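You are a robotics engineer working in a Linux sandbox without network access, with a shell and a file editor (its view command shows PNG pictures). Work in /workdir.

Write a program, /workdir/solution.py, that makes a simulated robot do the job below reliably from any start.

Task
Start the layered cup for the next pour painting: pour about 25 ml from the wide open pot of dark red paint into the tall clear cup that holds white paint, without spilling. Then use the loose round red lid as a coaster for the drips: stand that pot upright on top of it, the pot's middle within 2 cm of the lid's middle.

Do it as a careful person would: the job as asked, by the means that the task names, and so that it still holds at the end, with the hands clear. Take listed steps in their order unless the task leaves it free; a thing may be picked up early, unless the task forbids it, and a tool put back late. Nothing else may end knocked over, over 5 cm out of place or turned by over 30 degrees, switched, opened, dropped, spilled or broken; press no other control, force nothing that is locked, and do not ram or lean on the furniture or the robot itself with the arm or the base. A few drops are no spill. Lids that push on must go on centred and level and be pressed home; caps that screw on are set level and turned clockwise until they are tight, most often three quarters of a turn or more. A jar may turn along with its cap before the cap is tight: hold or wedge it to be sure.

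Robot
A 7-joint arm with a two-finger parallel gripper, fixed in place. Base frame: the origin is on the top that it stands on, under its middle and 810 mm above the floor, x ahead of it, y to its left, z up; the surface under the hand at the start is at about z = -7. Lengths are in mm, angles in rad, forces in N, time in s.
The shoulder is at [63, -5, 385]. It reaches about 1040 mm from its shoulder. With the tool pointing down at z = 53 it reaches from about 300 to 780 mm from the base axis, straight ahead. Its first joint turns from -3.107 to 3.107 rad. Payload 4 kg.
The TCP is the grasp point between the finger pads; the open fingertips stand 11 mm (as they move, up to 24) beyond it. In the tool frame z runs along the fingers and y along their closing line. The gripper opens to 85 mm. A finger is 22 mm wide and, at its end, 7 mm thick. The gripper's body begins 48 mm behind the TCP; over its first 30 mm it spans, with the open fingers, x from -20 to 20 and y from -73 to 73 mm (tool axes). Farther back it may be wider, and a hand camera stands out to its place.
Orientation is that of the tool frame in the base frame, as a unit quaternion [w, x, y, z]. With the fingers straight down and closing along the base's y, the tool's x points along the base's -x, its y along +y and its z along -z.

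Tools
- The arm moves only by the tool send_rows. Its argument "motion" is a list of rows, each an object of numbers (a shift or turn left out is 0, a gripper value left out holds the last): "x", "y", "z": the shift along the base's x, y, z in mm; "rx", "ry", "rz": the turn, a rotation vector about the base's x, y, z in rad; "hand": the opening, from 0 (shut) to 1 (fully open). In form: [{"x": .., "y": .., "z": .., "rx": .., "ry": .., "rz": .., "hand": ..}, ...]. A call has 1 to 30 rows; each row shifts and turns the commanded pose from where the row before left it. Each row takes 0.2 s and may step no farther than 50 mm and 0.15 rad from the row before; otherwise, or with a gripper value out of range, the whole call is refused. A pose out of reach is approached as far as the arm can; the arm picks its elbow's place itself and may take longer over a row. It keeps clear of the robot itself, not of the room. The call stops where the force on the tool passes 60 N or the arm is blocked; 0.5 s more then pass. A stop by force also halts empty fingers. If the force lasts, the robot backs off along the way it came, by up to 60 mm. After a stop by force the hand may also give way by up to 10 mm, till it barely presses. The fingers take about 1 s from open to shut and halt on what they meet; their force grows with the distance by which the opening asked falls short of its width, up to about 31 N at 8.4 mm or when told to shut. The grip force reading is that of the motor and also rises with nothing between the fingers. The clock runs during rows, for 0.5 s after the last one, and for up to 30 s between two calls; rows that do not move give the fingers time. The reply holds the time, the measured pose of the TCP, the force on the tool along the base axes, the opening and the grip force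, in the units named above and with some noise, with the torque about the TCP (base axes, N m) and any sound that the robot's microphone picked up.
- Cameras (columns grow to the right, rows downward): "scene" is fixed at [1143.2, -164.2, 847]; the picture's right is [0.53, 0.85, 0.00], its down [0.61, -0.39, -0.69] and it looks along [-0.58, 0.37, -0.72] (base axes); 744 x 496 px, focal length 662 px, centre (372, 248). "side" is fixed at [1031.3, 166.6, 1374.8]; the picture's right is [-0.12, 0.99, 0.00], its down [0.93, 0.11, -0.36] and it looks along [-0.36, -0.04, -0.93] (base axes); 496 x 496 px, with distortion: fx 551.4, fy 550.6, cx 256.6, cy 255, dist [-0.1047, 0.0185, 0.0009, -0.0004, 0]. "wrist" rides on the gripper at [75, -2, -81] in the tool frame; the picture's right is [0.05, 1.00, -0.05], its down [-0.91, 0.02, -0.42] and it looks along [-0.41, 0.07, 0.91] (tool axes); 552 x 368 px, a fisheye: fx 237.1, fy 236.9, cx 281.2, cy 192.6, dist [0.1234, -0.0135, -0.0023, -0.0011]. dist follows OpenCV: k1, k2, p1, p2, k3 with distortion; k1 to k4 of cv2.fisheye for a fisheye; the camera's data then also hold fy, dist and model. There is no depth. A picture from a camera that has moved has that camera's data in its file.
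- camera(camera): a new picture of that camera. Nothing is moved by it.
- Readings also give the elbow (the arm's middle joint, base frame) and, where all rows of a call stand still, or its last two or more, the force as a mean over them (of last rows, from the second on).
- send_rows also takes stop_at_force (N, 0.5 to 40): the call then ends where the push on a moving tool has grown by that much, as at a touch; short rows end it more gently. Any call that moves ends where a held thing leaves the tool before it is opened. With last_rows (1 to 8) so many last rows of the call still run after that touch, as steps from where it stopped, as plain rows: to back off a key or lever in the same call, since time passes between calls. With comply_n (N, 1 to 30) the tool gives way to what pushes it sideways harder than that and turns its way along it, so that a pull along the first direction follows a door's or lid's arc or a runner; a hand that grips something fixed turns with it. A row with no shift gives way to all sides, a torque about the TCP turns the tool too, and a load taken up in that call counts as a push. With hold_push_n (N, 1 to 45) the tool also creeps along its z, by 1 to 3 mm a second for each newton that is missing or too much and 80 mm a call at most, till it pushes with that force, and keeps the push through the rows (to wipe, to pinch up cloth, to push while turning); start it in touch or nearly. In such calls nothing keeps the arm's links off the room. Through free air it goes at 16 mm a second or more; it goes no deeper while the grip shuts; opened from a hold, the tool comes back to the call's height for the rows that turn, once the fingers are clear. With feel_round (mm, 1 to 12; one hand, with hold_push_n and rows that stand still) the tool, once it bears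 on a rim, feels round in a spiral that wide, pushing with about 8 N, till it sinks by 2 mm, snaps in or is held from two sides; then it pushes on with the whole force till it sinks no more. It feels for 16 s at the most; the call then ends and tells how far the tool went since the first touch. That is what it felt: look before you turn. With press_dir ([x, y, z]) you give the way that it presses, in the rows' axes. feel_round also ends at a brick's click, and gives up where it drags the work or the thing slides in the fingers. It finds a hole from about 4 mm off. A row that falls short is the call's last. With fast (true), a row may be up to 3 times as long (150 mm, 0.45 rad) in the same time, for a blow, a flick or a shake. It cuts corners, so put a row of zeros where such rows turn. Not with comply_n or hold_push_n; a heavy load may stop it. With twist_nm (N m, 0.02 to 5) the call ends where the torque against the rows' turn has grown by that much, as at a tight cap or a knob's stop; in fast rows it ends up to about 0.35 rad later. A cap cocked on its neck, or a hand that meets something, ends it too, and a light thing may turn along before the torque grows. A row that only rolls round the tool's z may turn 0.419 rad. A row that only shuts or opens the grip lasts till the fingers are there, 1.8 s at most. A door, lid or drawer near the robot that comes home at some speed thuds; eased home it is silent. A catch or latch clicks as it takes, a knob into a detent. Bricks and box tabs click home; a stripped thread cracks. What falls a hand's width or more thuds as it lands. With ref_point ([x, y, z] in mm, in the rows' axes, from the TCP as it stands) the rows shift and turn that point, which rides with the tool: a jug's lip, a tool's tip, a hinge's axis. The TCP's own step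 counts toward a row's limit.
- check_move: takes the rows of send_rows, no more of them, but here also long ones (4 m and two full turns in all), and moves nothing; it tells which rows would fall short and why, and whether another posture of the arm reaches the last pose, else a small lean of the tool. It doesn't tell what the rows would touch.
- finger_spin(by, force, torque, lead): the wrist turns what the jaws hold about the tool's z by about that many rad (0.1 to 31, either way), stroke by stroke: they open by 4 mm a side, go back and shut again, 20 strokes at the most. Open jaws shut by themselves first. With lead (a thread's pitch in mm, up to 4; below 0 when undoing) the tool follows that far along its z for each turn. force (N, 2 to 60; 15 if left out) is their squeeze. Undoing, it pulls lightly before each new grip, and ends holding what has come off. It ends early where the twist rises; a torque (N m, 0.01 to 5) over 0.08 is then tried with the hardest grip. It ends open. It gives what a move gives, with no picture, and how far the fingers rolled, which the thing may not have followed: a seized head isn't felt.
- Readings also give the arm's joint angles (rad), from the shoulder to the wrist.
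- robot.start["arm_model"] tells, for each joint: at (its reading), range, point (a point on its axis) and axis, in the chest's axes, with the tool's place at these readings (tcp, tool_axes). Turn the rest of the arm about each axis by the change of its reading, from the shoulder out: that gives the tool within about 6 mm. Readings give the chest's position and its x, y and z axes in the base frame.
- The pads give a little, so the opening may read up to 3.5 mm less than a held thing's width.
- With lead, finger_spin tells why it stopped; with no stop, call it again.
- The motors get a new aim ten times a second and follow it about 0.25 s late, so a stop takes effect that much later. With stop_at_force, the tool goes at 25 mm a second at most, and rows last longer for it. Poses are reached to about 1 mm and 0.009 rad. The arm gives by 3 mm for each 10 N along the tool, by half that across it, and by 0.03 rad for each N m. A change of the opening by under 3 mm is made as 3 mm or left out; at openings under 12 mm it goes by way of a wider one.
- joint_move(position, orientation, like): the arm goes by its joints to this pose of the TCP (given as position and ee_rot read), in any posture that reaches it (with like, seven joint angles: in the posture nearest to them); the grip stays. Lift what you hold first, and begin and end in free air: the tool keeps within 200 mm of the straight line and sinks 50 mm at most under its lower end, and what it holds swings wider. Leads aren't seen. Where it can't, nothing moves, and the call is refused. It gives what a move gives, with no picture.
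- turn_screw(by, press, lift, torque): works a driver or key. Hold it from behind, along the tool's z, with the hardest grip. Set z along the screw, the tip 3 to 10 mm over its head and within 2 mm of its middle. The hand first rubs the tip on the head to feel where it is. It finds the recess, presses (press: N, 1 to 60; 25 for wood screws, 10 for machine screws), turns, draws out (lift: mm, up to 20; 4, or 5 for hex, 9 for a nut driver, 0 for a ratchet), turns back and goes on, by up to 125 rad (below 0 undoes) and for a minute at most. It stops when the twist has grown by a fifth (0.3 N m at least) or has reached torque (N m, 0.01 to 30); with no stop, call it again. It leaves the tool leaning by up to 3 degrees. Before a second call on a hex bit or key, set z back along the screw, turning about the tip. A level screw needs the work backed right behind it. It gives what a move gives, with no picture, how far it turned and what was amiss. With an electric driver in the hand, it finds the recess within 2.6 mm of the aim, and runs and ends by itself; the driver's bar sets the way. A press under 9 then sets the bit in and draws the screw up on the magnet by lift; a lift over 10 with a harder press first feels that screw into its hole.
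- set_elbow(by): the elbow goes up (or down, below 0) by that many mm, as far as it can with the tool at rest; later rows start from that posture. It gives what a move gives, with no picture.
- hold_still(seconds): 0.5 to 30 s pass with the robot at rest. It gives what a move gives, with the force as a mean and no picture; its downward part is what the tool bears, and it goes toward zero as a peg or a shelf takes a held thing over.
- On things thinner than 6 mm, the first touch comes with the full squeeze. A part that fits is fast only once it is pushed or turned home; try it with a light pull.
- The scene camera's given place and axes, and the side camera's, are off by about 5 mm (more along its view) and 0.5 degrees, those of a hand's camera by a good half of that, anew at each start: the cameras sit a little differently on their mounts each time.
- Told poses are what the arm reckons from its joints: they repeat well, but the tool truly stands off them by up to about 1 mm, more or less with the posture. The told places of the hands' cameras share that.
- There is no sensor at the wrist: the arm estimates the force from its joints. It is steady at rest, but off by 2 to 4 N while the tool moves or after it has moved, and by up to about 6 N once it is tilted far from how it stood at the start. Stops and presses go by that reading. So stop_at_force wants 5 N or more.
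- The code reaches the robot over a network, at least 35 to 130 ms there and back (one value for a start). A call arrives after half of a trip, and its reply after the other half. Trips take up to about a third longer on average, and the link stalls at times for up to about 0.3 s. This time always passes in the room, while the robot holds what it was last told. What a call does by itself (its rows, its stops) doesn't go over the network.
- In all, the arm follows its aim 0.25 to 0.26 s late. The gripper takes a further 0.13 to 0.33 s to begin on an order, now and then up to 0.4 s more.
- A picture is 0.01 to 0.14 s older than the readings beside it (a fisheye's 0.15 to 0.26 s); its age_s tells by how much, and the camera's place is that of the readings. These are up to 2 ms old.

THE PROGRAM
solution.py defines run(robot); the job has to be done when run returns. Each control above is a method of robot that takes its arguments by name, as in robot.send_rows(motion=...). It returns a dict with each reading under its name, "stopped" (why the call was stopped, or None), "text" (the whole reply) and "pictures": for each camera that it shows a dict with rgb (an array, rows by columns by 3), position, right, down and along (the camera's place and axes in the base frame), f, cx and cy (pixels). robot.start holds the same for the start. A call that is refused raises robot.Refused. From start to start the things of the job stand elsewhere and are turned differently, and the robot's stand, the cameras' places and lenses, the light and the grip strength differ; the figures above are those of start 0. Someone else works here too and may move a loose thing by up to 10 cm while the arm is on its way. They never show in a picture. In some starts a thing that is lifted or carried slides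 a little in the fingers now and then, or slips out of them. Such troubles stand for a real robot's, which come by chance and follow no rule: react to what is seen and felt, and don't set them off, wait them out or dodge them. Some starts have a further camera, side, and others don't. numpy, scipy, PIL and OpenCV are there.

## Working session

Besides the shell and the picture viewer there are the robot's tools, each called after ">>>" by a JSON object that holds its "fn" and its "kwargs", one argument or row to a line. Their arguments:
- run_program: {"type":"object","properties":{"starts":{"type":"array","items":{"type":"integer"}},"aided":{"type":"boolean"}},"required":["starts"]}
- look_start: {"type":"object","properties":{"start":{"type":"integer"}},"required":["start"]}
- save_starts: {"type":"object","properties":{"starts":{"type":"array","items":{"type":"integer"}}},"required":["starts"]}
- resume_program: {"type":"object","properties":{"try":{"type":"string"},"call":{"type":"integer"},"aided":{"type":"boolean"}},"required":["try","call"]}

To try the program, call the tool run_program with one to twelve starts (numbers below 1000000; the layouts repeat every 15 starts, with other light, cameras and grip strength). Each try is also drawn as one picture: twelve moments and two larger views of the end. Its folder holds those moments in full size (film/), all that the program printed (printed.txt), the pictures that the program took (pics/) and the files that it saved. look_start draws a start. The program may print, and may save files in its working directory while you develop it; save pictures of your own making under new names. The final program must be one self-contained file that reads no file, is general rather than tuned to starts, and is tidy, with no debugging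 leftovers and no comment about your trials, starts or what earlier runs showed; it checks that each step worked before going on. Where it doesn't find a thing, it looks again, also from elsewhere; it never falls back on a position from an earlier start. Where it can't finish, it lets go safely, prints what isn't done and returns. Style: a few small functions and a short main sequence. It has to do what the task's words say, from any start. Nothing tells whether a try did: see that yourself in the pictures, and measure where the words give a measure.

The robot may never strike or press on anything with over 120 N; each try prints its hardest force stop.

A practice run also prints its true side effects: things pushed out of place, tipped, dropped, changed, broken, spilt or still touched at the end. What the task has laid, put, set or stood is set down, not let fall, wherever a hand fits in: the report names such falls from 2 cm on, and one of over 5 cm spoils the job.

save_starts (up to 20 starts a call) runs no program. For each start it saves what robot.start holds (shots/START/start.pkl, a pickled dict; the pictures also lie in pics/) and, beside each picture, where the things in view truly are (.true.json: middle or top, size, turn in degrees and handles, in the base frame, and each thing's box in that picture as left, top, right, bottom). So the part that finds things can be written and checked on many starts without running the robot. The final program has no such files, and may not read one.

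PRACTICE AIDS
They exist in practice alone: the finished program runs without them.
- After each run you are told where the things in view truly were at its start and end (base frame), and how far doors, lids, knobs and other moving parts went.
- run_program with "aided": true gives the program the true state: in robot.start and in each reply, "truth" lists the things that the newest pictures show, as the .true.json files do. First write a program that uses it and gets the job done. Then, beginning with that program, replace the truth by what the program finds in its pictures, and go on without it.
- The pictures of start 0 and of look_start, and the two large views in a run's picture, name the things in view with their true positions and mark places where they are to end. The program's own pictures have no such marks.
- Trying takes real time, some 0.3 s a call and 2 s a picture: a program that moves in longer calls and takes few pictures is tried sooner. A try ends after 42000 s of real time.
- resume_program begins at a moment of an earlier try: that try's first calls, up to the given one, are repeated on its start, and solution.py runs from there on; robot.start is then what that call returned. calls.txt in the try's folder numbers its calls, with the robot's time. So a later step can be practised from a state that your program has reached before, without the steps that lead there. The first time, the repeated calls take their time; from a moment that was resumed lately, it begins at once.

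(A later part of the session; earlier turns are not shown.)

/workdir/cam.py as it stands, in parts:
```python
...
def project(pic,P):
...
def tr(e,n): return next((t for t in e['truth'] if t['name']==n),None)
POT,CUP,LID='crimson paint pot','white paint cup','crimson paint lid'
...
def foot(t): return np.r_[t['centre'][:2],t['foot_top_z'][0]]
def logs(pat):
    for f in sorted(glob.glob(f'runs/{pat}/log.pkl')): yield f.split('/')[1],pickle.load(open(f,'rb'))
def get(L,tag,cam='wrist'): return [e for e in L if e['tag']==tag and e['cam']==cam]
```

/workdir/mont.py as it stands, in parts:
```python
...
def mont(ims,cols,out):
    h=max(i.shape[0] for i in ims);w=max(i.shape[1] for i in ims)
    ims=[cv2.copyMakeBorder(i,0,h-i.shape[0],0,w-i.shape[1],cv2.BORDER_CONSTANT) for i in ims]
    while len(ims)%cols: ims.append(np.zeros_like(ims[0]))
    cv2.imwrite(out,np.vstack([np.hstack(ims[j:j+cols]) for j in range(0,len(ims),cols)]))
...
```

```bash
cd /workdir && ls && cat cam.py && cat vis.py
```

```text
cal.py
cal_cup.pkl
cal_lid.pkl
cal_pot.pkl
cam.py
collect.py
collect2.py
exp_head.py
inhand.pkl
mont.py
mot.py
peaks.pkl
pics
runs
shots
solution.py
start0
t1.py
t10.py
t2.py
t3.py
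t4.py
t5.py
t6.py
t7.py
t8.py
t9.py
tab.py
v
vis.py
import numpy as np, cv2, pickle
from scipy.ndimage import map_coordinates
from scipy.spatial.transform import Rotation as Rot
np.set_printoptions(precision=2,suppress=True,linewidth=200)
def project(pic,P):
    d=np.asarray(P,float)-pic['position']
    x,y,z=d@pic['right'],d@pic['down'],d@pic['along']
    k=pic.get('dist')
    if pic.get('model')=='fisheye':
        r=np.hypot(x,y)+1e-9;t=np.arctan2(r,z)
        s=t*(1+k[0]*t**2+k[1]*t**4+k[2]*t**6+k[3]*t**8)/r;x,y=x*s,y*s
    else:
        x,y=x/z,y/z
        if k is not None:
            r2=x*x+y*y;s=1+k[0]*r2+k[1]*r2**2+k[4]*r2**3
            x,y=x*s+2*k[2]*x*y+k[3]*(r2+2*x*x),y*s+k[2]*(r2+2*y*y)+2*k[3]*x*y
    return np.stack([pic['cx']-.5+pic['f']*x,pic['cy']-.5+pic.get('fy',pic['f'])*y],-1)
def warp(pic,P,interp=cv2.INTER_CUBIC):
    uv=project(pic,P).astype(np.float32)
    return cv2.remap(pic['rgb'],uv[...,0],uv[...,1],interp)
def tr(e,n): return next((t for t in e['truth'] if t['name']==n),None)
POT,CUP,LID='crimson paint pot','white paint cup','crimson paint lid'
import glob,json
def shots():
    for i in sorted(int(p.split('/')[1]) for p in glob.glob('shots/*')):
        s=pickle.load(open(f'shots/{i}/start.pkl','rb'));T={}
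        for f in glob.glob(f'shots/{i}/pics/*.true.json'):
            for t in json.load(open(f))['things']:
                T.setdefault(t['name'],t).setdefault('boxes',{})[f.split('_')[-1].split('.')[0]]=t.get('box')
        yield i,s,T
def foot(t): return np.r_[t['centre'][:2],t['foot_top_z'][0]]
def logs(pat):
    for f in sorted(glob.glob(f'runs/{pat}/log.pkl')): yield f.split('/')[1],pickle.load(open(f,'rb'))
def get(L,tag,cam='wrist'): return [e for e in L if e['tag']==tag and e['cam']==cam]
import cv2
import numpy as np
from scipy import ndimage, optimize
from scipy.spatial.transform import Rotation
from cam import project
UP = np.array([0.0, 0.0, 1.0])
# Outlines as rings of (radius, height above the foot), in mm.
RINGS = {"pot": np.array([[25.8, 0.5], [32.4, 37.0], [31.9, 41.7]]),
         "lid": np.array([[35.3, 0.0], [35.3, 10.5]]),
         "cup": np.array([[31.0, 1.5], [36.5, 56.0]])}
CUP_RIM = np.array([[42.0, 99.5]])

def feature(pic, name):
    rgb = cv2.GaussianBlur(pic["rgb"].astype(np.float32), (0, 0), 0.6)
    rgb /= 1.25 * np.percentile(rgb[::4, ::4], 70, axis=(0, 1))
    return rgb[..., 0] if name == "cup" else rgb[..., 0] - rgb[..., 1]

def sample(image, uv):
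    return ndimage.map_coordinates(image, [uv[..., 1], uv[..., 0]], order=1, mode="nearest")

def circle(n):
    a = np.arange(n) * 2 * np.pi / n
    return np.c_[np.cos(a), np.sin(a)]

def far_outline(pic, feet, rings, normals):
    """outline points for many feet"""
    best = None
    for radius, height in rings:
        mid = project(pic, feet + height * UP)
        jac = np.stack([project(pic, feet + height * UP + e) - mid for e in np.eye(3)[:2]], -1)
        way = normals @ jac
        pts = mid[:, None] + radius * way @ jac.transpose(0, 2, 1)
        best = pts if best is None else np.where(((pts - best) * normals).sum(-1, keepdims=True) > 0, pts, best)
    return best

GRID = np.stack(np.meshgrid(np.arange(-150, 1100, 3.0), np.arange(-1000, 1000, 3.0), [-6.0], indexing="ij"), -1)[:, :, 0]

def maps(pic, name):
    uv = project(pic, GRID + 20 * UP)
    h, w = pic["rgb"].shape[:2]
    dist = np.hypot(GRID[..., 0] - 60, GRID[..., 1])
    d = GRID - pic["position"]
    seen = (dist > 170) & (dist < 1020) & (uv > 0).all(-1) & (uv < (w, h)).all(-1) & (d @ pic["along"] > 0.45 * np.linalg.norm(d, axis=-1))
    feet = GRID[seen]
    normals = circle(24)
    img = feature(pic, name)
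    g = np.stack([ndimage.gaussian_filter(img, 1.0, order=o) for o in ((0, 1), (1, 0))], -1)
    mag = np.linalg.norm(g, axis=-1)
    g /= (mag + 0.02)[..., None]
    def at(im, uv):
        i = np.rint(uv).astype(np.int32)
        return im[i[..., 1].clip(0, h - 1), i[..., 0].clip(0, w - 1)]
    pts = far_outline(pic, feet, RINGS[name], normals)
    edge = -(at(g, pts) * normals).sum(-1).mean(1)
    out = np.zeros(GRID.shape[:2], np.float32); out[seen] = edge
    return out, seen

def outline(pic, foot, axes, rings, normals):
    """Ring number and unit direction (body frame) of the outline's point for each image normal."""
    ways = np.c_[circle(240), np.zeros(240)]
    body = (rings[:, None, :1] * ways + rings[:, None, 1:] * UP).reshape(-1, 3)
    pick = (project(pic, foot + body @ axes.T) @ normals.T).argmax(0)
    return pick // 240, ways[pick % 240]

def find_edges(image, points, normals, reach, ridge=False):
    steps = np.arange(-reach - 3, reach + 3.01, 0.25)
    profile = sample(image, points[:, None] + steps[:, None] * normals[:, None])
    answer = -ndimage.gaussian_filter1d(profile, 3, axis=1, order=2 if ridge else 1)[:, 12:-12] * (24 if ridge else 4)
    steps = steps[12:-12]
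    best = (answer * (1 - 0.4 * (steps / reach) ** 2 if reach > 3 else 1)).argmax(1)
    strength = answer[np.arange(len(best)), best] * (abs(steps[best]) < reach)
    edges = points + steps[best, None] * normals
    inside = ((edges > 3) & (edges < np.array(image.shape[::-1]) - 4) & (points < np.array(image.shape[::-1]) - 2)).all(1)
    return edges, np.clip(strength / 0.015, 0, 1) * inside

def fit(pics, name, model, start, give, reaches=(10, 5, 2.5, 2.5), dbg=None):
    """model(params) -> foot, axes, [(rings, ridge)]"""
    normals, start = circle(90), np.array(start, float)
    images, params = [feature(p, name) for p in pics], start
    for reach in reaches:
        marks = []
        def place(params, pic, part, ring, way):
            foot, axes, parts = model(params)
            r = parts[part][ring]
            return project(pic, foot + (r[:, :1] * way + r[:, 1:] * UP) @ axes.T)
        foot, axes, parts = model(params)
        for pic, image in zip(pics, images):
            for part, rings in enumerate(parts):
                key = (pic, part, *outline(pic, foot, axes, rings, normals))
                marks.append((key, *find_edges(image, place(params, *key), normals, reach, part > 0)))
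        def misses(params):
            return np.array([((place(params, *k) - e) * normals).sum(1) for k, e, w in marks])
        weights = np.array([w for _, _, w in marks])
        params = optimize.least_squares(lambda p: np.r_[(soften(misses(p), reach / 6) * weights).ravel(), (p - start) / give * reach / 2.5], params,
                                        x_scale=give).x
    m = misses(params)
    if dbg is not None: dbg += [(k[0], place(params, *k), e, w) for k, e, w in marks]
    return params, (weights * (abs(m) < 1.0)).mean(1)

def locate(pics, name, foot, **k):
    def model(p):
        if name == "cup":
            return p[:3], np.eye(3), [np.array([[31.0, 1.5], [30.9 + 0.1 * p[4], p[4]]]) * p[3], CUP_RIM * p[3]]
        return p[:3], np.eye(3), [RINGS[name] * p[3]]
    return fit(pics, name, model, [*foot, 1, 55], np.array([50, 50, 50, .2, 20]), **k)

def in_hand(pic, tcp, upright, start, reaches=(24, 10, 4, 2.5), **k):
    """upright: axes of the pot as gripped; params: collar centre (3) and pitch, roll"""
    def model(p):
        axes = upright @ Rotation.from_rotvec([p[3], p[4], 0]).as_matrix()
        return tcp + upright @ p[:3] - 38 * axes[:, 2], axes, [RINGS["pot"]]
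    p, q = fit([pic], "pot", model, start, np.array([10, 3, 10, .15, .25]), reaches, **k)
    return p, q[0], model(p)[:2]

def soften(miss, scale):
    return np.sign(miss) * scale * np.sqrt(np.log1p((miss / scale) ** 2))
def inner(z): return np.minimum(24.9 + .17 * z, 30.7)
def level_curve(pic, f, ax):
    a = np.radians(np.arange(50, 311, 2.))[None]; lv = np.arange(2, 40, .25)[:, None]
    n = ax[2]; z = lv + 0 * a
    for _ in range(3):
        r = inner(z); z = lv - r * (np.cos(a) * n[0] + np.sin(a) * n[1]) / n[2]
    uv = project(pic, f + np.stack([r * np.cos(a), r * np.sin(a), z], -1) @ ax.T)
    t = np.gradient(uv, axis=1); nr = t[..., ::-1] * [1, -1]; nr /= np.linalg.norm(nr, axis=-1, keepdims=True)
    im = np.log(pic['rgb'].astype(np.float32) + 25)
    E = 0
    for c in range(3):
        g = cv2.GaussianBlur(im[..., c], (0, 0), .7)
        d = sample(g, uv + nr) - sample(g, uv - nr)
        E = E + ndimage.uniform_filter1d(d, 7, axis=1) ** 2
    E = np.sqrt(E)
    return lv[:, 0], (E / (E + .05)).mean(1)
```

```bash
cd /workdir && cat mot.py && cat collect2.py && cat mont.py && ls runs runs/012_start9 runs/012_start9/pics
```

```text
import numpy as np
from scipy.spatial.transform import Rotation
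UP = np.array([0.0, 0.0, 1.0])
SHOULDER = np.array([60.0, 0.0, 385.0])
WRIST_TO_TCP = 310.0
LEAN = np.radians(25)
GRIP_HEIGHT = 27.0
HAND = np.array([[x, y, z] for xs, ys, zs in [((-12, 12), (-52, 52), (15, -15)), ((-20, 20), (-73, -36, 0, 36, 73), (-35, -60, -80)),
   ((-65, -40), (-25, 0, 25), (-68, -95, -120)), ((55, 80, 105), (-22, 0, 22), (-65, -100))] for x in xs for y in ys for z in zs], float)

class Trouble(Exception):
    pass

def heading(a):
    return np.array([np.cos(a), np.sin(a), 0.0])

def bearing(p):
    return np.arctan2(p[1] - SHOULDER[1], p[0] - SHOULDER[0])

def radius(p):
    return np.hypot(*(p - SHOULDER)[:2])

def tool_axes(azimuth, lean):
    z = heading(azimuth) * np.sin(lean) - UP * np.cos(lean)
    x = heading(azimuth) * np.cos(lean) + UP * np.sin(lean)
    return np.c_[x, np.cross(z, x), z]

class Arm:
    def __init__(self, robot):
        self.robot, self.state = robot, robot.start
        self.aim = np.r_[0, 0, 0, bearing(self.position) + self.state["joint angles"][6], 0]
        self.resync()
    @property
    def position(self):
        return np.array(self.state["position"], float)
    @property
    def axes(self):
        return Rotation.from_quat(np.roll(self.state["ee_rot"], -1)).as_matrix()
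    def resync(self):
        x, y, z = self.axes.T
        azimuth = np.unwrap([self.aim[3], np.arctan2(y[0], -y[1])])[1]
        self.aim, self.aim_axes = np.r_[self.position, azimuth, np.arctan2(x[2], -z[2])], self.axes
    def rows(self, goals, step, turn):
        way = np.array([self.aim, *goals])
        legs = np.diff(way, axis=0)
        knots = np.r_[0, np.cumsum(1e-6 + np.maximum(np.linalg.norm(legs[:, :3], axis=1) / step, np.linalg.norm(legs[:, 3:], axis=1) / turn))]
        count = int(np.ceil(knots[-1])) + 2
        speed = np.minimum(np.minimum(np.arange(count) + 1, count - np.arange(count)), 3)
        rows, place, axes = [], self.aim[:3], self.aim_axes
        for s in np.cumsum(speed) / speed.sum() * knots[-1]:
            pose = np.array([np.interp(s, knots, c) for c in way.T])
            change = np.r_[pose[:3] - place, Rotation.from_matrix(tool_axes(*pose[3:]) @ axes.T).as_rotvec()]
            rows.append(dict(zip(("x", "y", "z", "rx", "ry", "rz"), change.tolist())))
            place, axes = pose[:3], tool_axes(*pose[3:])
        return rows
    def can(self, *goals):
        r = self.robot.check_move(motion=self.rows(goals, 70, 0.3)[:30])
        if "would fall short" in r: print('   cannot', r['text'])
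        return "would fall short" not in r
    def move(self, *goals, step=35.0, turn=0.13, **options):
        rows = self.rows(goals, step, turn)
        for i in range(0, len(rows), 30):
            self.state = self.robot.send_rows(motion=rows[i:i + 30], **options)
            if self.state["stopped"]:
                break
        self.aim, self.aim_axes = np.array(goals[-1]), tool_axes(*goals[-1][3:])
        s = self.state
        print('  move', self.aim.round(2), 'err', (self.position - self.aim[:3]).round(1), s['joint angles'], s['elbow'][2], s['opening'], s['time_s'], s['stopped'] or '')
        if self.state["stopped"] or np.linalg.norm(self.position - self.aim[:3]) > 5:
            self.resync()
            return False
        return True
    def grip(self, width):
        self.state = self.robot.send_rows(motion=[{"hand": width / 85}, {}])
    def wait(self, seconds):
        self.state = self.robot.hold_still(seconds=seconds)

def azimuths(tcp, cup):
    """Azimuths for the hand at tcp, best first."""
    ranked = []
    for swing in np.radians(np.arange(-150, 151, 15)):
        axes = tool_axes(bearing(tcp) + swing, LEAN)
        points = tcp + HAND @ axes.T - cup
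        gap = np.maximum(np.hypot(points[:, 0], points[:, 1]) - 42, points[:, 2] - 100).min()
        span = np.linalg.norm(tcp - WRIST_TO_TCP * axes[:, 2] - SHOULDER)
        cost = abs(swing) + max(0, 30 - gap) / 6 + max(0, 380 - span) / 50
        if gap > 0 and 280 < span < 732:
            ranked.append((cost, bearing(tcp) + swing))
    return [a for _, a in sorted(ranked)]
import pickle,functools
print=functools.partial(print,file=open('log.txt','w'),flush=True)
np.set_printoptions(suppress=True,linewidth=200)
LOG=[]
def snap(a,tag,cam='wrist'):
    if cam=='wrist': a.wait(0.5)
    r=a.robot.camera(camera=cam)
    LOG.append(dict(tag=tag,cam=cam,pic=r['pictures'][cam],pose=(a.position,a.axes),truth=r.get('truth'),t=a.state['time_s']))
    for t in r['truth']:
        if 'foot_top_z' in t: T[t['name']]=np.r_[t['centre'][:2],t['foot_top_z'][0]]
T={}
N=dict(pot='crimson paint pot',cup='white paint cup',lid='crimson paint lid')
def must(ok):
    if not ok: raise Trouble
def run(robot):
    a=Arm(robot)
    try: job(a)
    except Trouble: print('TROUBLE',a.state['text']); snap(a,'trouble');snap(a,'trouble','scene')
    pickle.dump(LOG,open('log.pkl','wb'))
def job(a):
    for t in a.robot.start['truth']:
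        if 'foot_top_z' in t: T[t['name']]=np.r_[t['centre'][:2],t['foot_top_z'][0]]
    if a.state['joint angles'][1]<0:
        az=bearing(a.position);q=np.roll(Rotation.from_matrix(tool_axes(az,0)).as_quat(),1)
        a.state=a.robot.joint_move(position=a.position.tolist(),orientation=q.tolist(),like=[az,.4,0,1.5,0,1.3,0]);a.aim[3]=az;a.resync();print('JM',a.state['joint angles'],a.state['time_s'])
    for n in ('pot',):
        p=T[N[n]];az=bearing(p);lean=np.interp(radius(p),[450,700],[0,LEAN])
        ax=tool_axes(az,lean);sight=ax@[-.42,0,.91]
        tcp=p+20*UP-270*sight-ax@[78,0,-82]
        for s in (-40,40):
            goal=np.r_[tcp+s*ax[:,1],az,lean]
            must(a.move(*([np.r_[goal[:2],280,goal[3:]]] if a.aim[2]>300 else []),goal));snap(a,'look_'+n)
    for _ in range(3):
        g=T[N['pot']]+GRIP_HEIGHT*UP
        az=next(z for z in azimuths(g,T[N['cup']]) if a.can(np.r_[g+120*UP,z,LEAN],np.r_[g,z,LEAN]))
        print('grasp swing',np.degrees(az-bearing(g)))
        for h in (120,55,0):
            g=T[N['pot']]+GRIP_HEIGHT*UP
            if h<100 and np.linalg.norm(g[:2]-a.aim[:2])>5: print('MOVED',h);must(a.move(np.r_[g[:2],a.aim[2:]]))
            must(a.move(np.r_[g+h*UP+2.5*heading(az),az,LEAN],step=20));snap(a,f'over{h}')
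        a.grip(56);snap(a,'gripped');print('grip',a.state['opening'],a.state['grasp_force'])
        if a.move(np.r_[g+120*UP,az,LEAN],step=15): snap(a,'lifted');break
        print('SLIP');a.grip(85);a.move(np.r_[g+120*UP,az,LEAN]);a.wait(1);snap(a,'slip')
        for e in LOG:
            if e['tag'][:4] in('over','grip'): e['tag']='x'+e['tag']
    cup=T[N['cup']];az=bearing(cup);f=heading(az);sg=1 if radius(cup)>540 else -1
    look=lambda z:np.r_[cup+(GRIP_HEIGHT+120)*UP-heading(z)*100,z,LEAN]
    if radius(cup)<=600:
        az=next(z for z in az+np.radians([0,30,-30,50,-50,70,-70,90,-90]) if radius(look(z)[:3]-131*heading(z))>330 and a.can(look(z)));f=heading(az)
    print('pour',sg,np.degrees(az-bearing(cup)))
    must(a.move(look(az),step=22,turn=.1));snap(a,'cup0');snap(a,'cup0','scene')
    lip=tool_axes(az,LEAN).T@(-sg*f*31+(42-GRIP_HEIGHT)*UP)
    def at(deg):
        t=np.radians(deg);cup=T[N['cup']]
        return np.r_[cup-sg*f*10+(126+42*np.cos(t))*UP-tool_axes(az,LEAN+sg*t)@lip,az,LEAN+sg*t]
    pre=look(az)+[0,0,18,0,sg*.3]
    def film(n,tag):
        for i in range(n):
            a.wait(.5)
            for cam in ('scene','wrist'):
                r=a.robot.camera(camera=cam);LOG.append(dict(tag=tag,cam=cam,pic=r['pictures'][cam],pose=(a.position,a.axes),truth=r.get('truth'),t=a.state['time_s']))
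    must(a.move(pre,at(20),at(25),step=18,turn=.06));a.wait(1);snap(a,'tilt25')
    must(a.move(at(35),at(48),turn=.06));film(10,'tilt48')
    must(a.move(at(35),at(25),at(20),turn=.12));film(5,'tilt20')
    must(a.move(at(10),at(0),turn=.1));film(5,'tilt0')
    must(a.move(look(az)+[0,0,12,0,0],step=18));film(4,'cup48')
    g=T[N['lid']]+(11+GRIP_HEIGHT)*UP
    az=next(z for z in azimuths(g,T[N['cup']]) if a.can(np.r_[g+110*UP-50*heading(z),z,LEAN],np.r_[g,z,LEAN]))
    print('place swing',np.degrees(az-bearing(g)))
    must(a.move(np.r_[g+110*UP-50*heading(az),az,LEAN],step=22,turn=.1));snap(a,'lid110')
    g=T[N['lid']]+(11+GRIP_HEIGHT)*UP
    must(a.move(np.r_[g+110*UP,az,LEAN],np.r_[g+15*UP,az,LEAN],step=18));snap(a,'lid15')
    a.move(np.r_[g-8*UP,az,LEAN],step=2,stop_at_force=6);snap(a,'down')
    a.grip(85);snap(a,'open')
    must(a.move(np.r_[g+120*UP,az,LEAN],step=20));snap(a,'end');snap(a,'end','scene')
import sys,cv2,numpy as np
def mont(ims,cols,out):
    h=max(i.shape[0] for i in ims);w=max(i.shape[1] for i in ims)
    ims=[cv2.copyMakeBorder(i,0,h-i.shape[0],0,w-i.shape[1],cv2.BORDER_CONSTANT) for i in ims]
    while len(ims)%cols: ims.append(np.zeros_like(ims[0]))
    cv2.imwrite(out,np.vstack([np.hstack(ims[j:j+cols]) for j in range(0,len(ims),cols)]))
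if __name__=='__main__':
    cols=int(sys.argv[1]);crop=eval(sys.argv[2]);sc=float(sys.argv[3]);ims=[]
    for f in sys.argv[4:]:
        im=cv2.imread(f)
        if crop: im=im[crop[1]:crop[3],crop[0]:crop[2]]
        im=cv2.resize(im,None,fx=sc,fy=sc,interpolation=cv2.INTER_CUBIC if sc>1 else cv2.INTER_AREA)
        cv2.putText(im,f.split('/')[-1][:3],(3,14),0,0.5,(0,255,255),1);ims.append(im)
    mont(ims,cols,'v/a.png')
runs:
002_start9
003_start9
004_start7
004_start8
004_start9
005_start0
010_start0
010_start12
010_start14
010_start16
010_start3
010_start4
011_start0
011_start10
011_start11
011_start13
011_start16
011_start2
011_start3
011_start5
011_start6
012_start19
012_start9

runs/012_start9:
calls.txt
film
film.png
log.pkl
log.txt
pics
printed.txt
solution.py

runs/012_start9/pics:
000_scene.json
000_scene.png
000_side.json
000_side.png
000_wrist.json
000_wrist.png
004_wrist.json
004_wrist.png
007_wrist.json
007_wrist.png
012_wrist.json
012_wrist.png
015_wrist.json
015_wrist.png
019_wrist.json
019_wrist.png
022_wrist.json
022_wrist.png
026_wrist.json
026_wrist.png
030_wrist.json
030_wrist.png
031_scene.json
031_scene.png
036_wrist.json
036_wrist.png
039_scene.json
039_scene.png
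040_wrist.json
040_wrist.png
042_scene.json
042_scene.png
043_wrist.json
043_wrist.png
045_scene.json
045_scene.png
046_wrist.json
046_wrist.png
048_scene.json
048_scene.png
049_wrist.json
049_wrist.png
051_scene.json
051_scene.png
052_wrist.json
052_wrist.png
054_scene.json
054_scene.png
055_wrist.json
055_wrist.png
057_scene.json
057_scene.png
058_wrist.json
058_wrist.png
060_scene.json
060_scene.png
061_wrist.json
061_wrist.png
063_scene.json
063_scene.png
064_wrist.json
064_wrist.png
066_scene.json
066_scene.png
067_wrist.json
067_wrist.png
070_scene.json
070_scene.png
071_wrist.json
071_wrist.png
073_scene.json
073_scene.png
074_wrist.json
074_wrist.png
076_scene.json
076_scene.png
077_wrist.json
077_wrist.png
079_scene.json
079_scene.png
080_wrist.json
080_wrist.png
082_scene.json
082_scene.png
083_wrist.json
083_wrist.png
086_scene.json
086_scene.png
087_wrist.json
087_wrist.png
089_scene.json
089_scene.png
090_wrist.json
090_wrist.png
092_scene.json
092_scene.png
093_wrist.json
093_wrist.png
095_scene.json
095_scene.png
096_wrist.json
096_wrist.png
098_scene.json
098_scene.png
099_wrist.json
099_wrist.png
102_scene.json
102_scene.png
103_wrist.json
103_wrist.png
105_scene.json
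105_scene.png
106_wrist.json
106_wrist.png
108_scene.json
108_scene.png
109_wrist.json
109_wrist.png
111_scene.json
111_scene.png
112_wrist.json
112_wrist.png
117_wrist.json
117_wrist.png
121_wrist.json
121_wrist.png
124_wrist.json
124_wrist.png
128_wrist.json
128_wrist.png
131_wrist.json
131_wrist.png
132_scene.json
132_scene.png
```

```bash
cd /workdir && cat > t11.py <<'E'
from cam import *
from mont import mont
import sys
for name,L in logs(sys.argv[1]):
    ims=[];ims2=[]
    for e in L:
        if e['tag'] in('tilt25','tilt48','tilt20','tilt0','cup48','cup0'):
            im=e['pic']['rgb'][...,::-1].copy()
            if e['cam']=='scene':
                c=[tr(x,CUP) for x in L if tr(x,CUP)][0]
                u,v=project(e['pic'],foot(c)+[0,0,100]).astype(int)
                im=cv2.copyMakeBorder(im,100,100,100,100,0)[v+100-65:v+100+65,u+100-50:u+100+50]
                im=cv2.resize(im,None,fx=2.2,fy=2.2,interpolation=cv2.INTER_CUBIC)
                cv2.putText(im,f"{e['tag']} {e['t']:.1f}",(3,14),0,0.5,(0,255,255),1);ims.append(im)
            else:
                im=im[90:,130:430].copy();cv2.putText(im,f"{e['tag']} {e['t']:.1f}",(3,14),0,0.5,(0,255,255),1);ims2.append(im)
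    mont(ims,9,f'v/{name}_s.png');mont(ims2[:24],6,f'v/{name}_w.png')
E
python t11.py '012*'
```

```text
(no output)
```

View /workdir/v/012_start19_w.png

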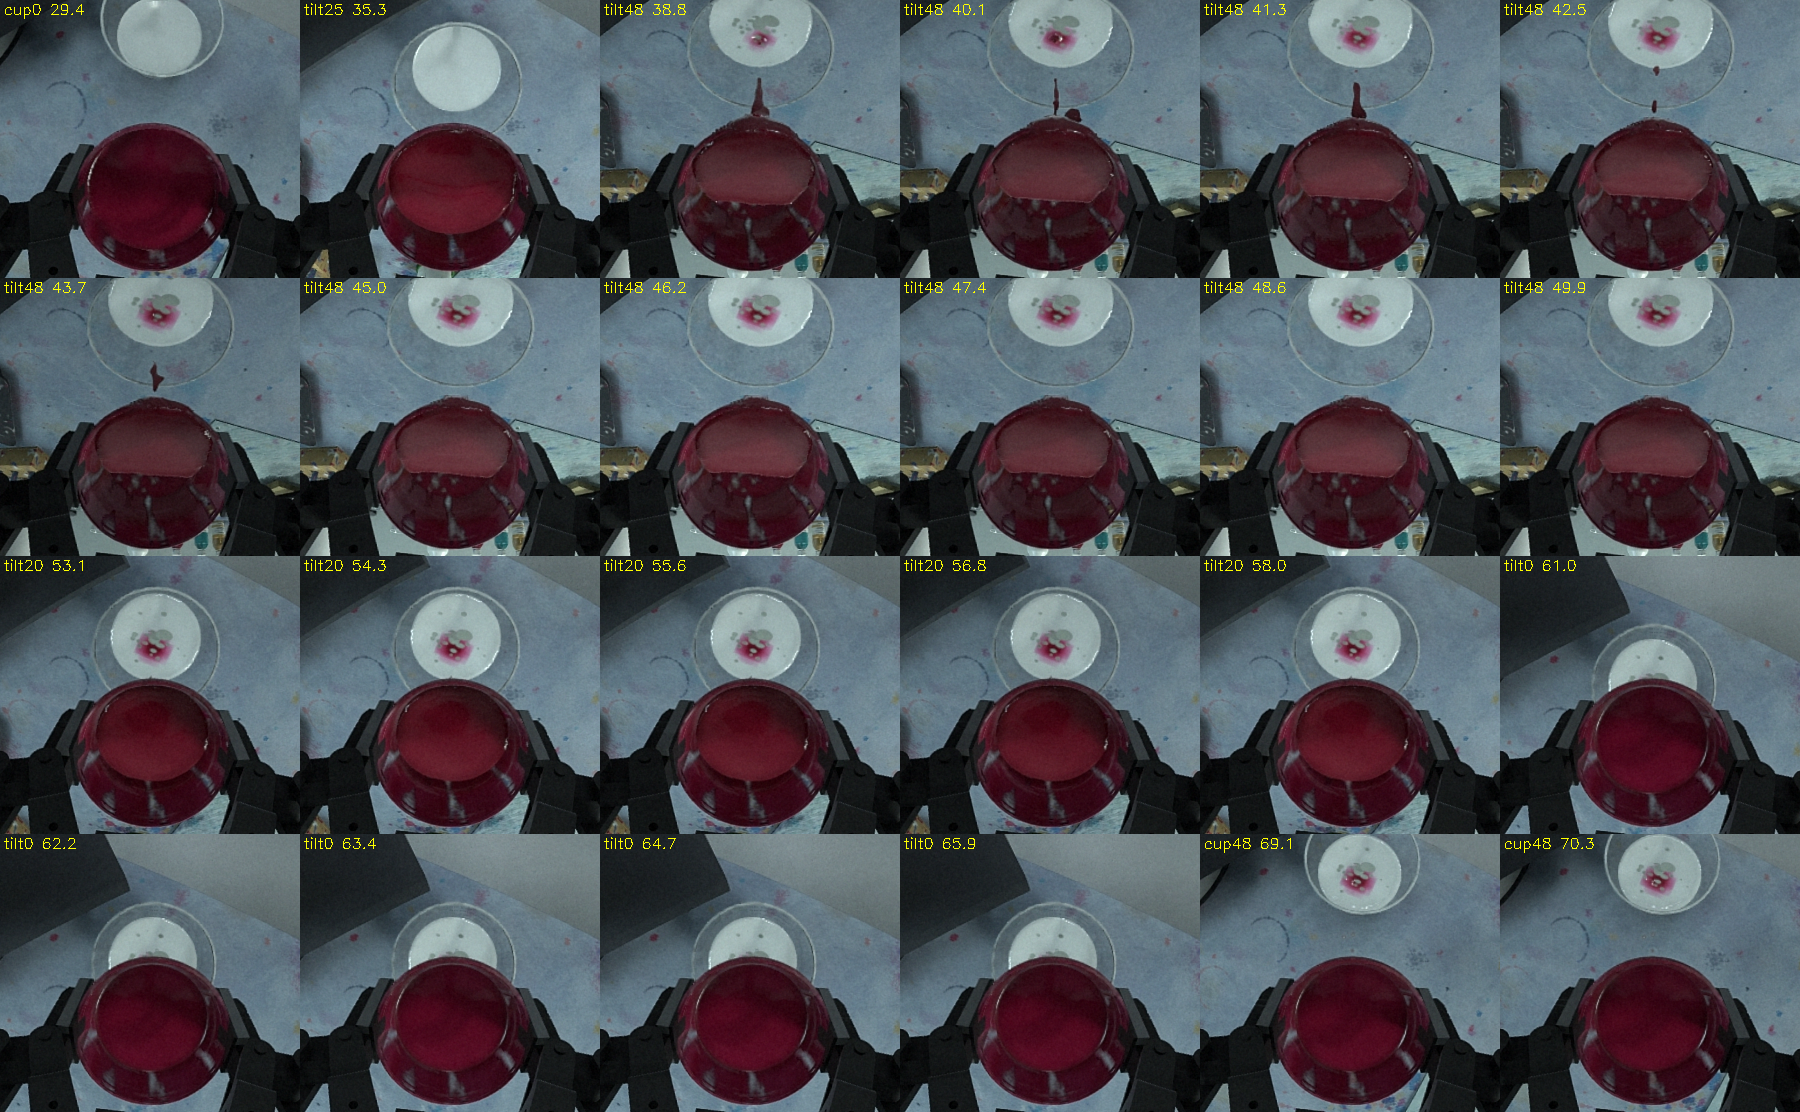

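View /workdir/v/012_start9_s.png

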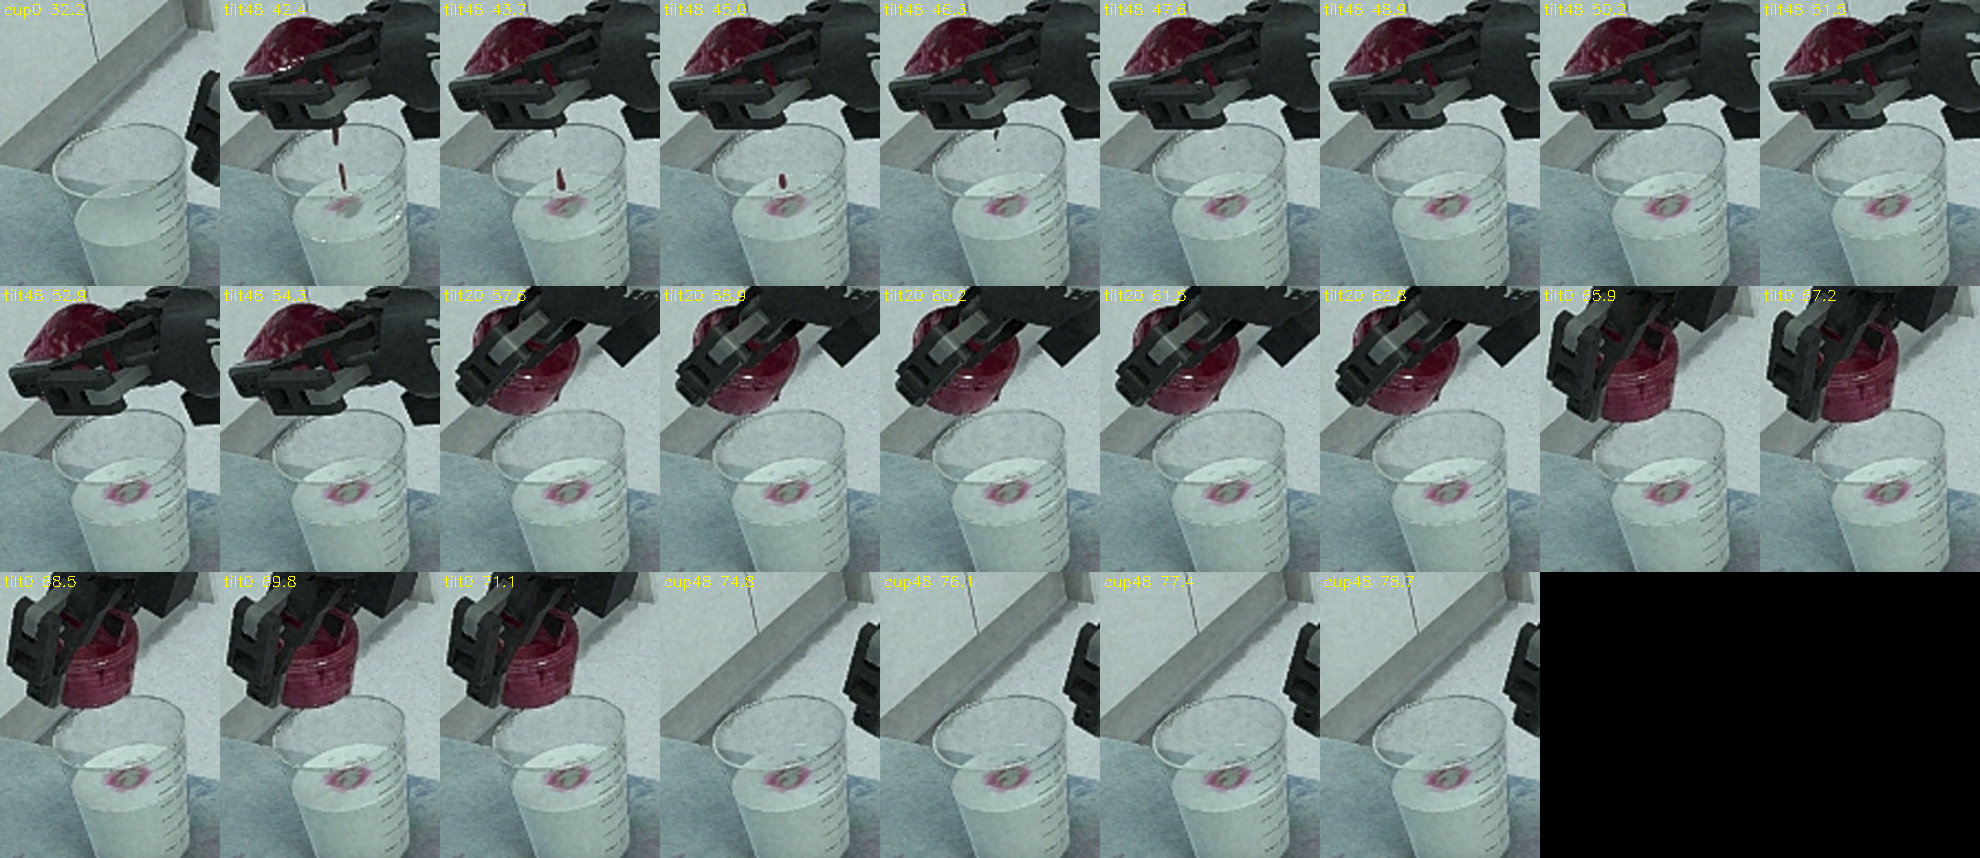

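```bash
cd /workdir && cat t9.py; cat t5.py; cat t7.py; cat runs/012_start9/printed.txt | head -30; python - <<'E'
from cam import *
for name,L in logs('012_start9'):
    import pprint
    pprint.pprint(tr(L[0],POT)); pprint.pprint(tr(get(L,'tilt48','scene')[3],POT)); pprint.pprint(tr(get(L,'tilt48','scene')[3],CUP)); pprint.pprint(tr(L[-1],POT))
E
```

```text
from cam import *;from vis import *;import sys
H=pickle.load(open('inhand.pkl','rb'))
for r,L in logs(sys.argv[1]):
    es=get(L,'look_cup');p,q=locate([e['pic'] for e in es+get(L,'cup0')],'cup',foot(tr(es[0],CUP)));out=[];o2=[];l0=None
    for j,e in enumerate(L):
        if e['cam']!='wrist' or e['tag'][:3]!='cup': continue
        m=lambda c:(np.r_[c[:2],c[3]],np.eye(3),[np.array([[31.0,1.5],[30.9+.1*c[2],c[2]]])*p[3],CUP_RIM*p[3]])
        c,q=fit([e['pic']],'cup',m,[p[0],p[1],p[4]+3,p[2]],np.array([20,20,10,.3]))
        l0=l0 or c[2];out.append(f"{e['tag'][3:]}:{(c[2]-l0)*4.23:.1f}({q[0]:.1f})")
        lv,E=level_curve(e['pic'],*H[r,j][2:]);E[lv>31]=0;z=lv[E.argmax()];o2.append(f"{z:.1f}={(np.pi*inner(np.arange(1.5,z,.01))**2).sum()/1e5:.1f}")
    print(r[2:],p[3].round(3),l0 and l0.round(1),*out[1:],'| pot',*o2)
from cam import *;import sys
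from mot import tool_axes,LEAN
for r,L in logs(sys.argv[1]):
    out=[];last=None
    for e in L:
        if e['cam']!='wrist' or e['tag'][:4] in('look','over','xove','end'): continue
        t=tr(e,POT);c=tr(e,CUP)
        if not t: continue
        p,R=e['pose'];v=tool_axes(0,LEAN)@R.T@(t['centre']-p)
        lean=np.degrees(np.arctan2(R[2,0],-R[2,2]))
        cur=np.r_[v,t['tilt']-abs(lean-25)]
        if last is None or abs(cur-last).max()>1.9: out.append(f"{e['tag']}@{e['t']:.0f}:{cur.round(0).astype(int).tolist()}");last=cur
    print(r,' '.join(out))
from cam import *;from vis import *;import sys;from mont import mont
H=pickle.load(open('inhand.pkl','rb'));ims=[]
for r,L in logs(sys.argv[1]):
    for j,e in enumerate(L):
        if e['cam']!='wrist' or e['tag'] not in sys.argv[2].split(','): continue
        p,q,f,ax=H[r,j]
        a,z=np.meshgrid(np.radians(np.arange(0,360,1.)),np.arange(44,-4,-.4))
        rr=np.minimum(25.3+.17*z,30.8)
        P=f+np.stack([rr*np.cos(a),rr*np.sin(a),z],-1)@ax.T
        im=warp(e['pic'],P).astype(float);im=(255*(im/np.median(im[...,0])/1.7).clip(0,1)**.7).astype('uint8')[...,::-1].copy()
        for zz in range(0,45,10): im[int((44-zz)/.4),::30]=(0,255,0)
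        cv2.putText(im,r[2:4]+r[9:]+e['tag'],(3,116),0,.35,(0,255,255));ims.append(im)
mont(ims,4,'v/a.png')
{'centre': [486.0, 0.0, 18.0],
 'foot_top_z': [-3.0, 39.0],
 'name': 'crimson paint pot',
 'size': [64.0, 62.0, 42.0],
 'tilt': 0,
 'yaw': -1.0}
{'centre': [706.0, 25.0, 156.0],
 'foot_top_z': [109.0, 204.0],
 'name': 'crimson paint pot',
 'size': [64.0, 62.0, 42.0],
 'tilt': 52,
 'yaw': 64.0}
{'centre': [685.0, 26.0, 47.0],
 'foot_top_z': [-3.0, 97.0],
 'name': 'white paint cup',
 'size': [84.0, 82.0, 100.0],
 'tilt': 0,
 'yaw': -91.0}
{'centre': [359.0, 86.0, 29.0],
 'foot_top_z': [7.0, 50.0],
 'name': 'crimson paint pot',
 'size': [64.0, 62.0, 42.0],
 'tilt': 0,
 'yaw': 172.0}
```

```bash
cd /workdir && grep -h -i "force" runs/00*/printed.txt | cut -c1-260 | head -30; cat runs/012_start9/calls.txt | sed -n 30,45p; python t5.py '012*'
```

```text
contact_force: [0.2, -0.2, -0.1]
grasp_force: 0.1
contact_force: [0.6, 1.1, 1.6]
grasp_force: 0.0
go [358.  85.  30.] err [53.2 -8.7 -6.8] [ 0.002  -0.0177  0.0004] stopped in row 2: the force on the tool passed its limit at 64 N (the readings are from after the stop); the commanded pose is now the measured one [-1.0, -0.5, 2.0] 0.0 46.4 67.6 []
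contact_force: [-1.0, -0.5, 2.0]
grasp_force: 46.4
stopped in row 2: the force on the tool passed its limit at 64 N (the readings are from after the stop); the commanded pose is now the measured one
30 38.9 s camera
31 41.3 s send_rows
32 42.4 s hold_still
33 42.5 s camera
34 42.6 s camera
35 43.7 s hold_still
36 43.8 s camera
37 43.9 s camera
38 45.0 s hold_still
39 45.1 s camera
40 45.2 s camera
41 46.3 s hold_still
42 46.4 s camera
43 46.5 s camera
44 47.6 s hold_still
45 47.7 s camera
012_start19 gripped@21:[-3, 0, -7, 0]
012_start9 gripped@24:[-3, 0, -6, 1] tilt25@39:[-7, -1, -3, 4] tilt20@58:[-8, -1, 0, 6] cup48@75:[-7, 0, 2, 10] open@96:[0, -1, -2, 0]
```

```bash
cd /workdir && cat > t12.py <<'E'
from cam import *
from mont import mont
import sys
ims=[]
for name,L in logs(sys.argv[1]):
    for tag in sys.argv[2].split(','):
        es=get(L,tag)
        if not es: continue
        e=es[-1];t=tr(e,POT);u,v=project(e['pic'],np.array(t['centre'])+[0,0,15]).astype(int)
        im=cv2.copyMakeBorder(e['pic']['rgb'],100,100,100,100,0)[v+100-90:v+100+90,u+100-90:u+100+90].astype(np.float32)
        im=(255*(im/np.median(im[...,0])/1.9).clip(0,1)**.7).astype('uint8')[...,::-1].copy()
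        im=cv2.resize(im,None,fx=2.6,fy=2.6,interpolation=cv2.INTER_CUBIC)
        cv2.putText(im,name+' '+tag,(3,14),0,0.5,(0,255,255),1);ims.append(im)
mont(ims,4,'v/a.png')
E
python t12.py '012*' over0,gripped,cup0,cup48
```

```text
(no output)
```

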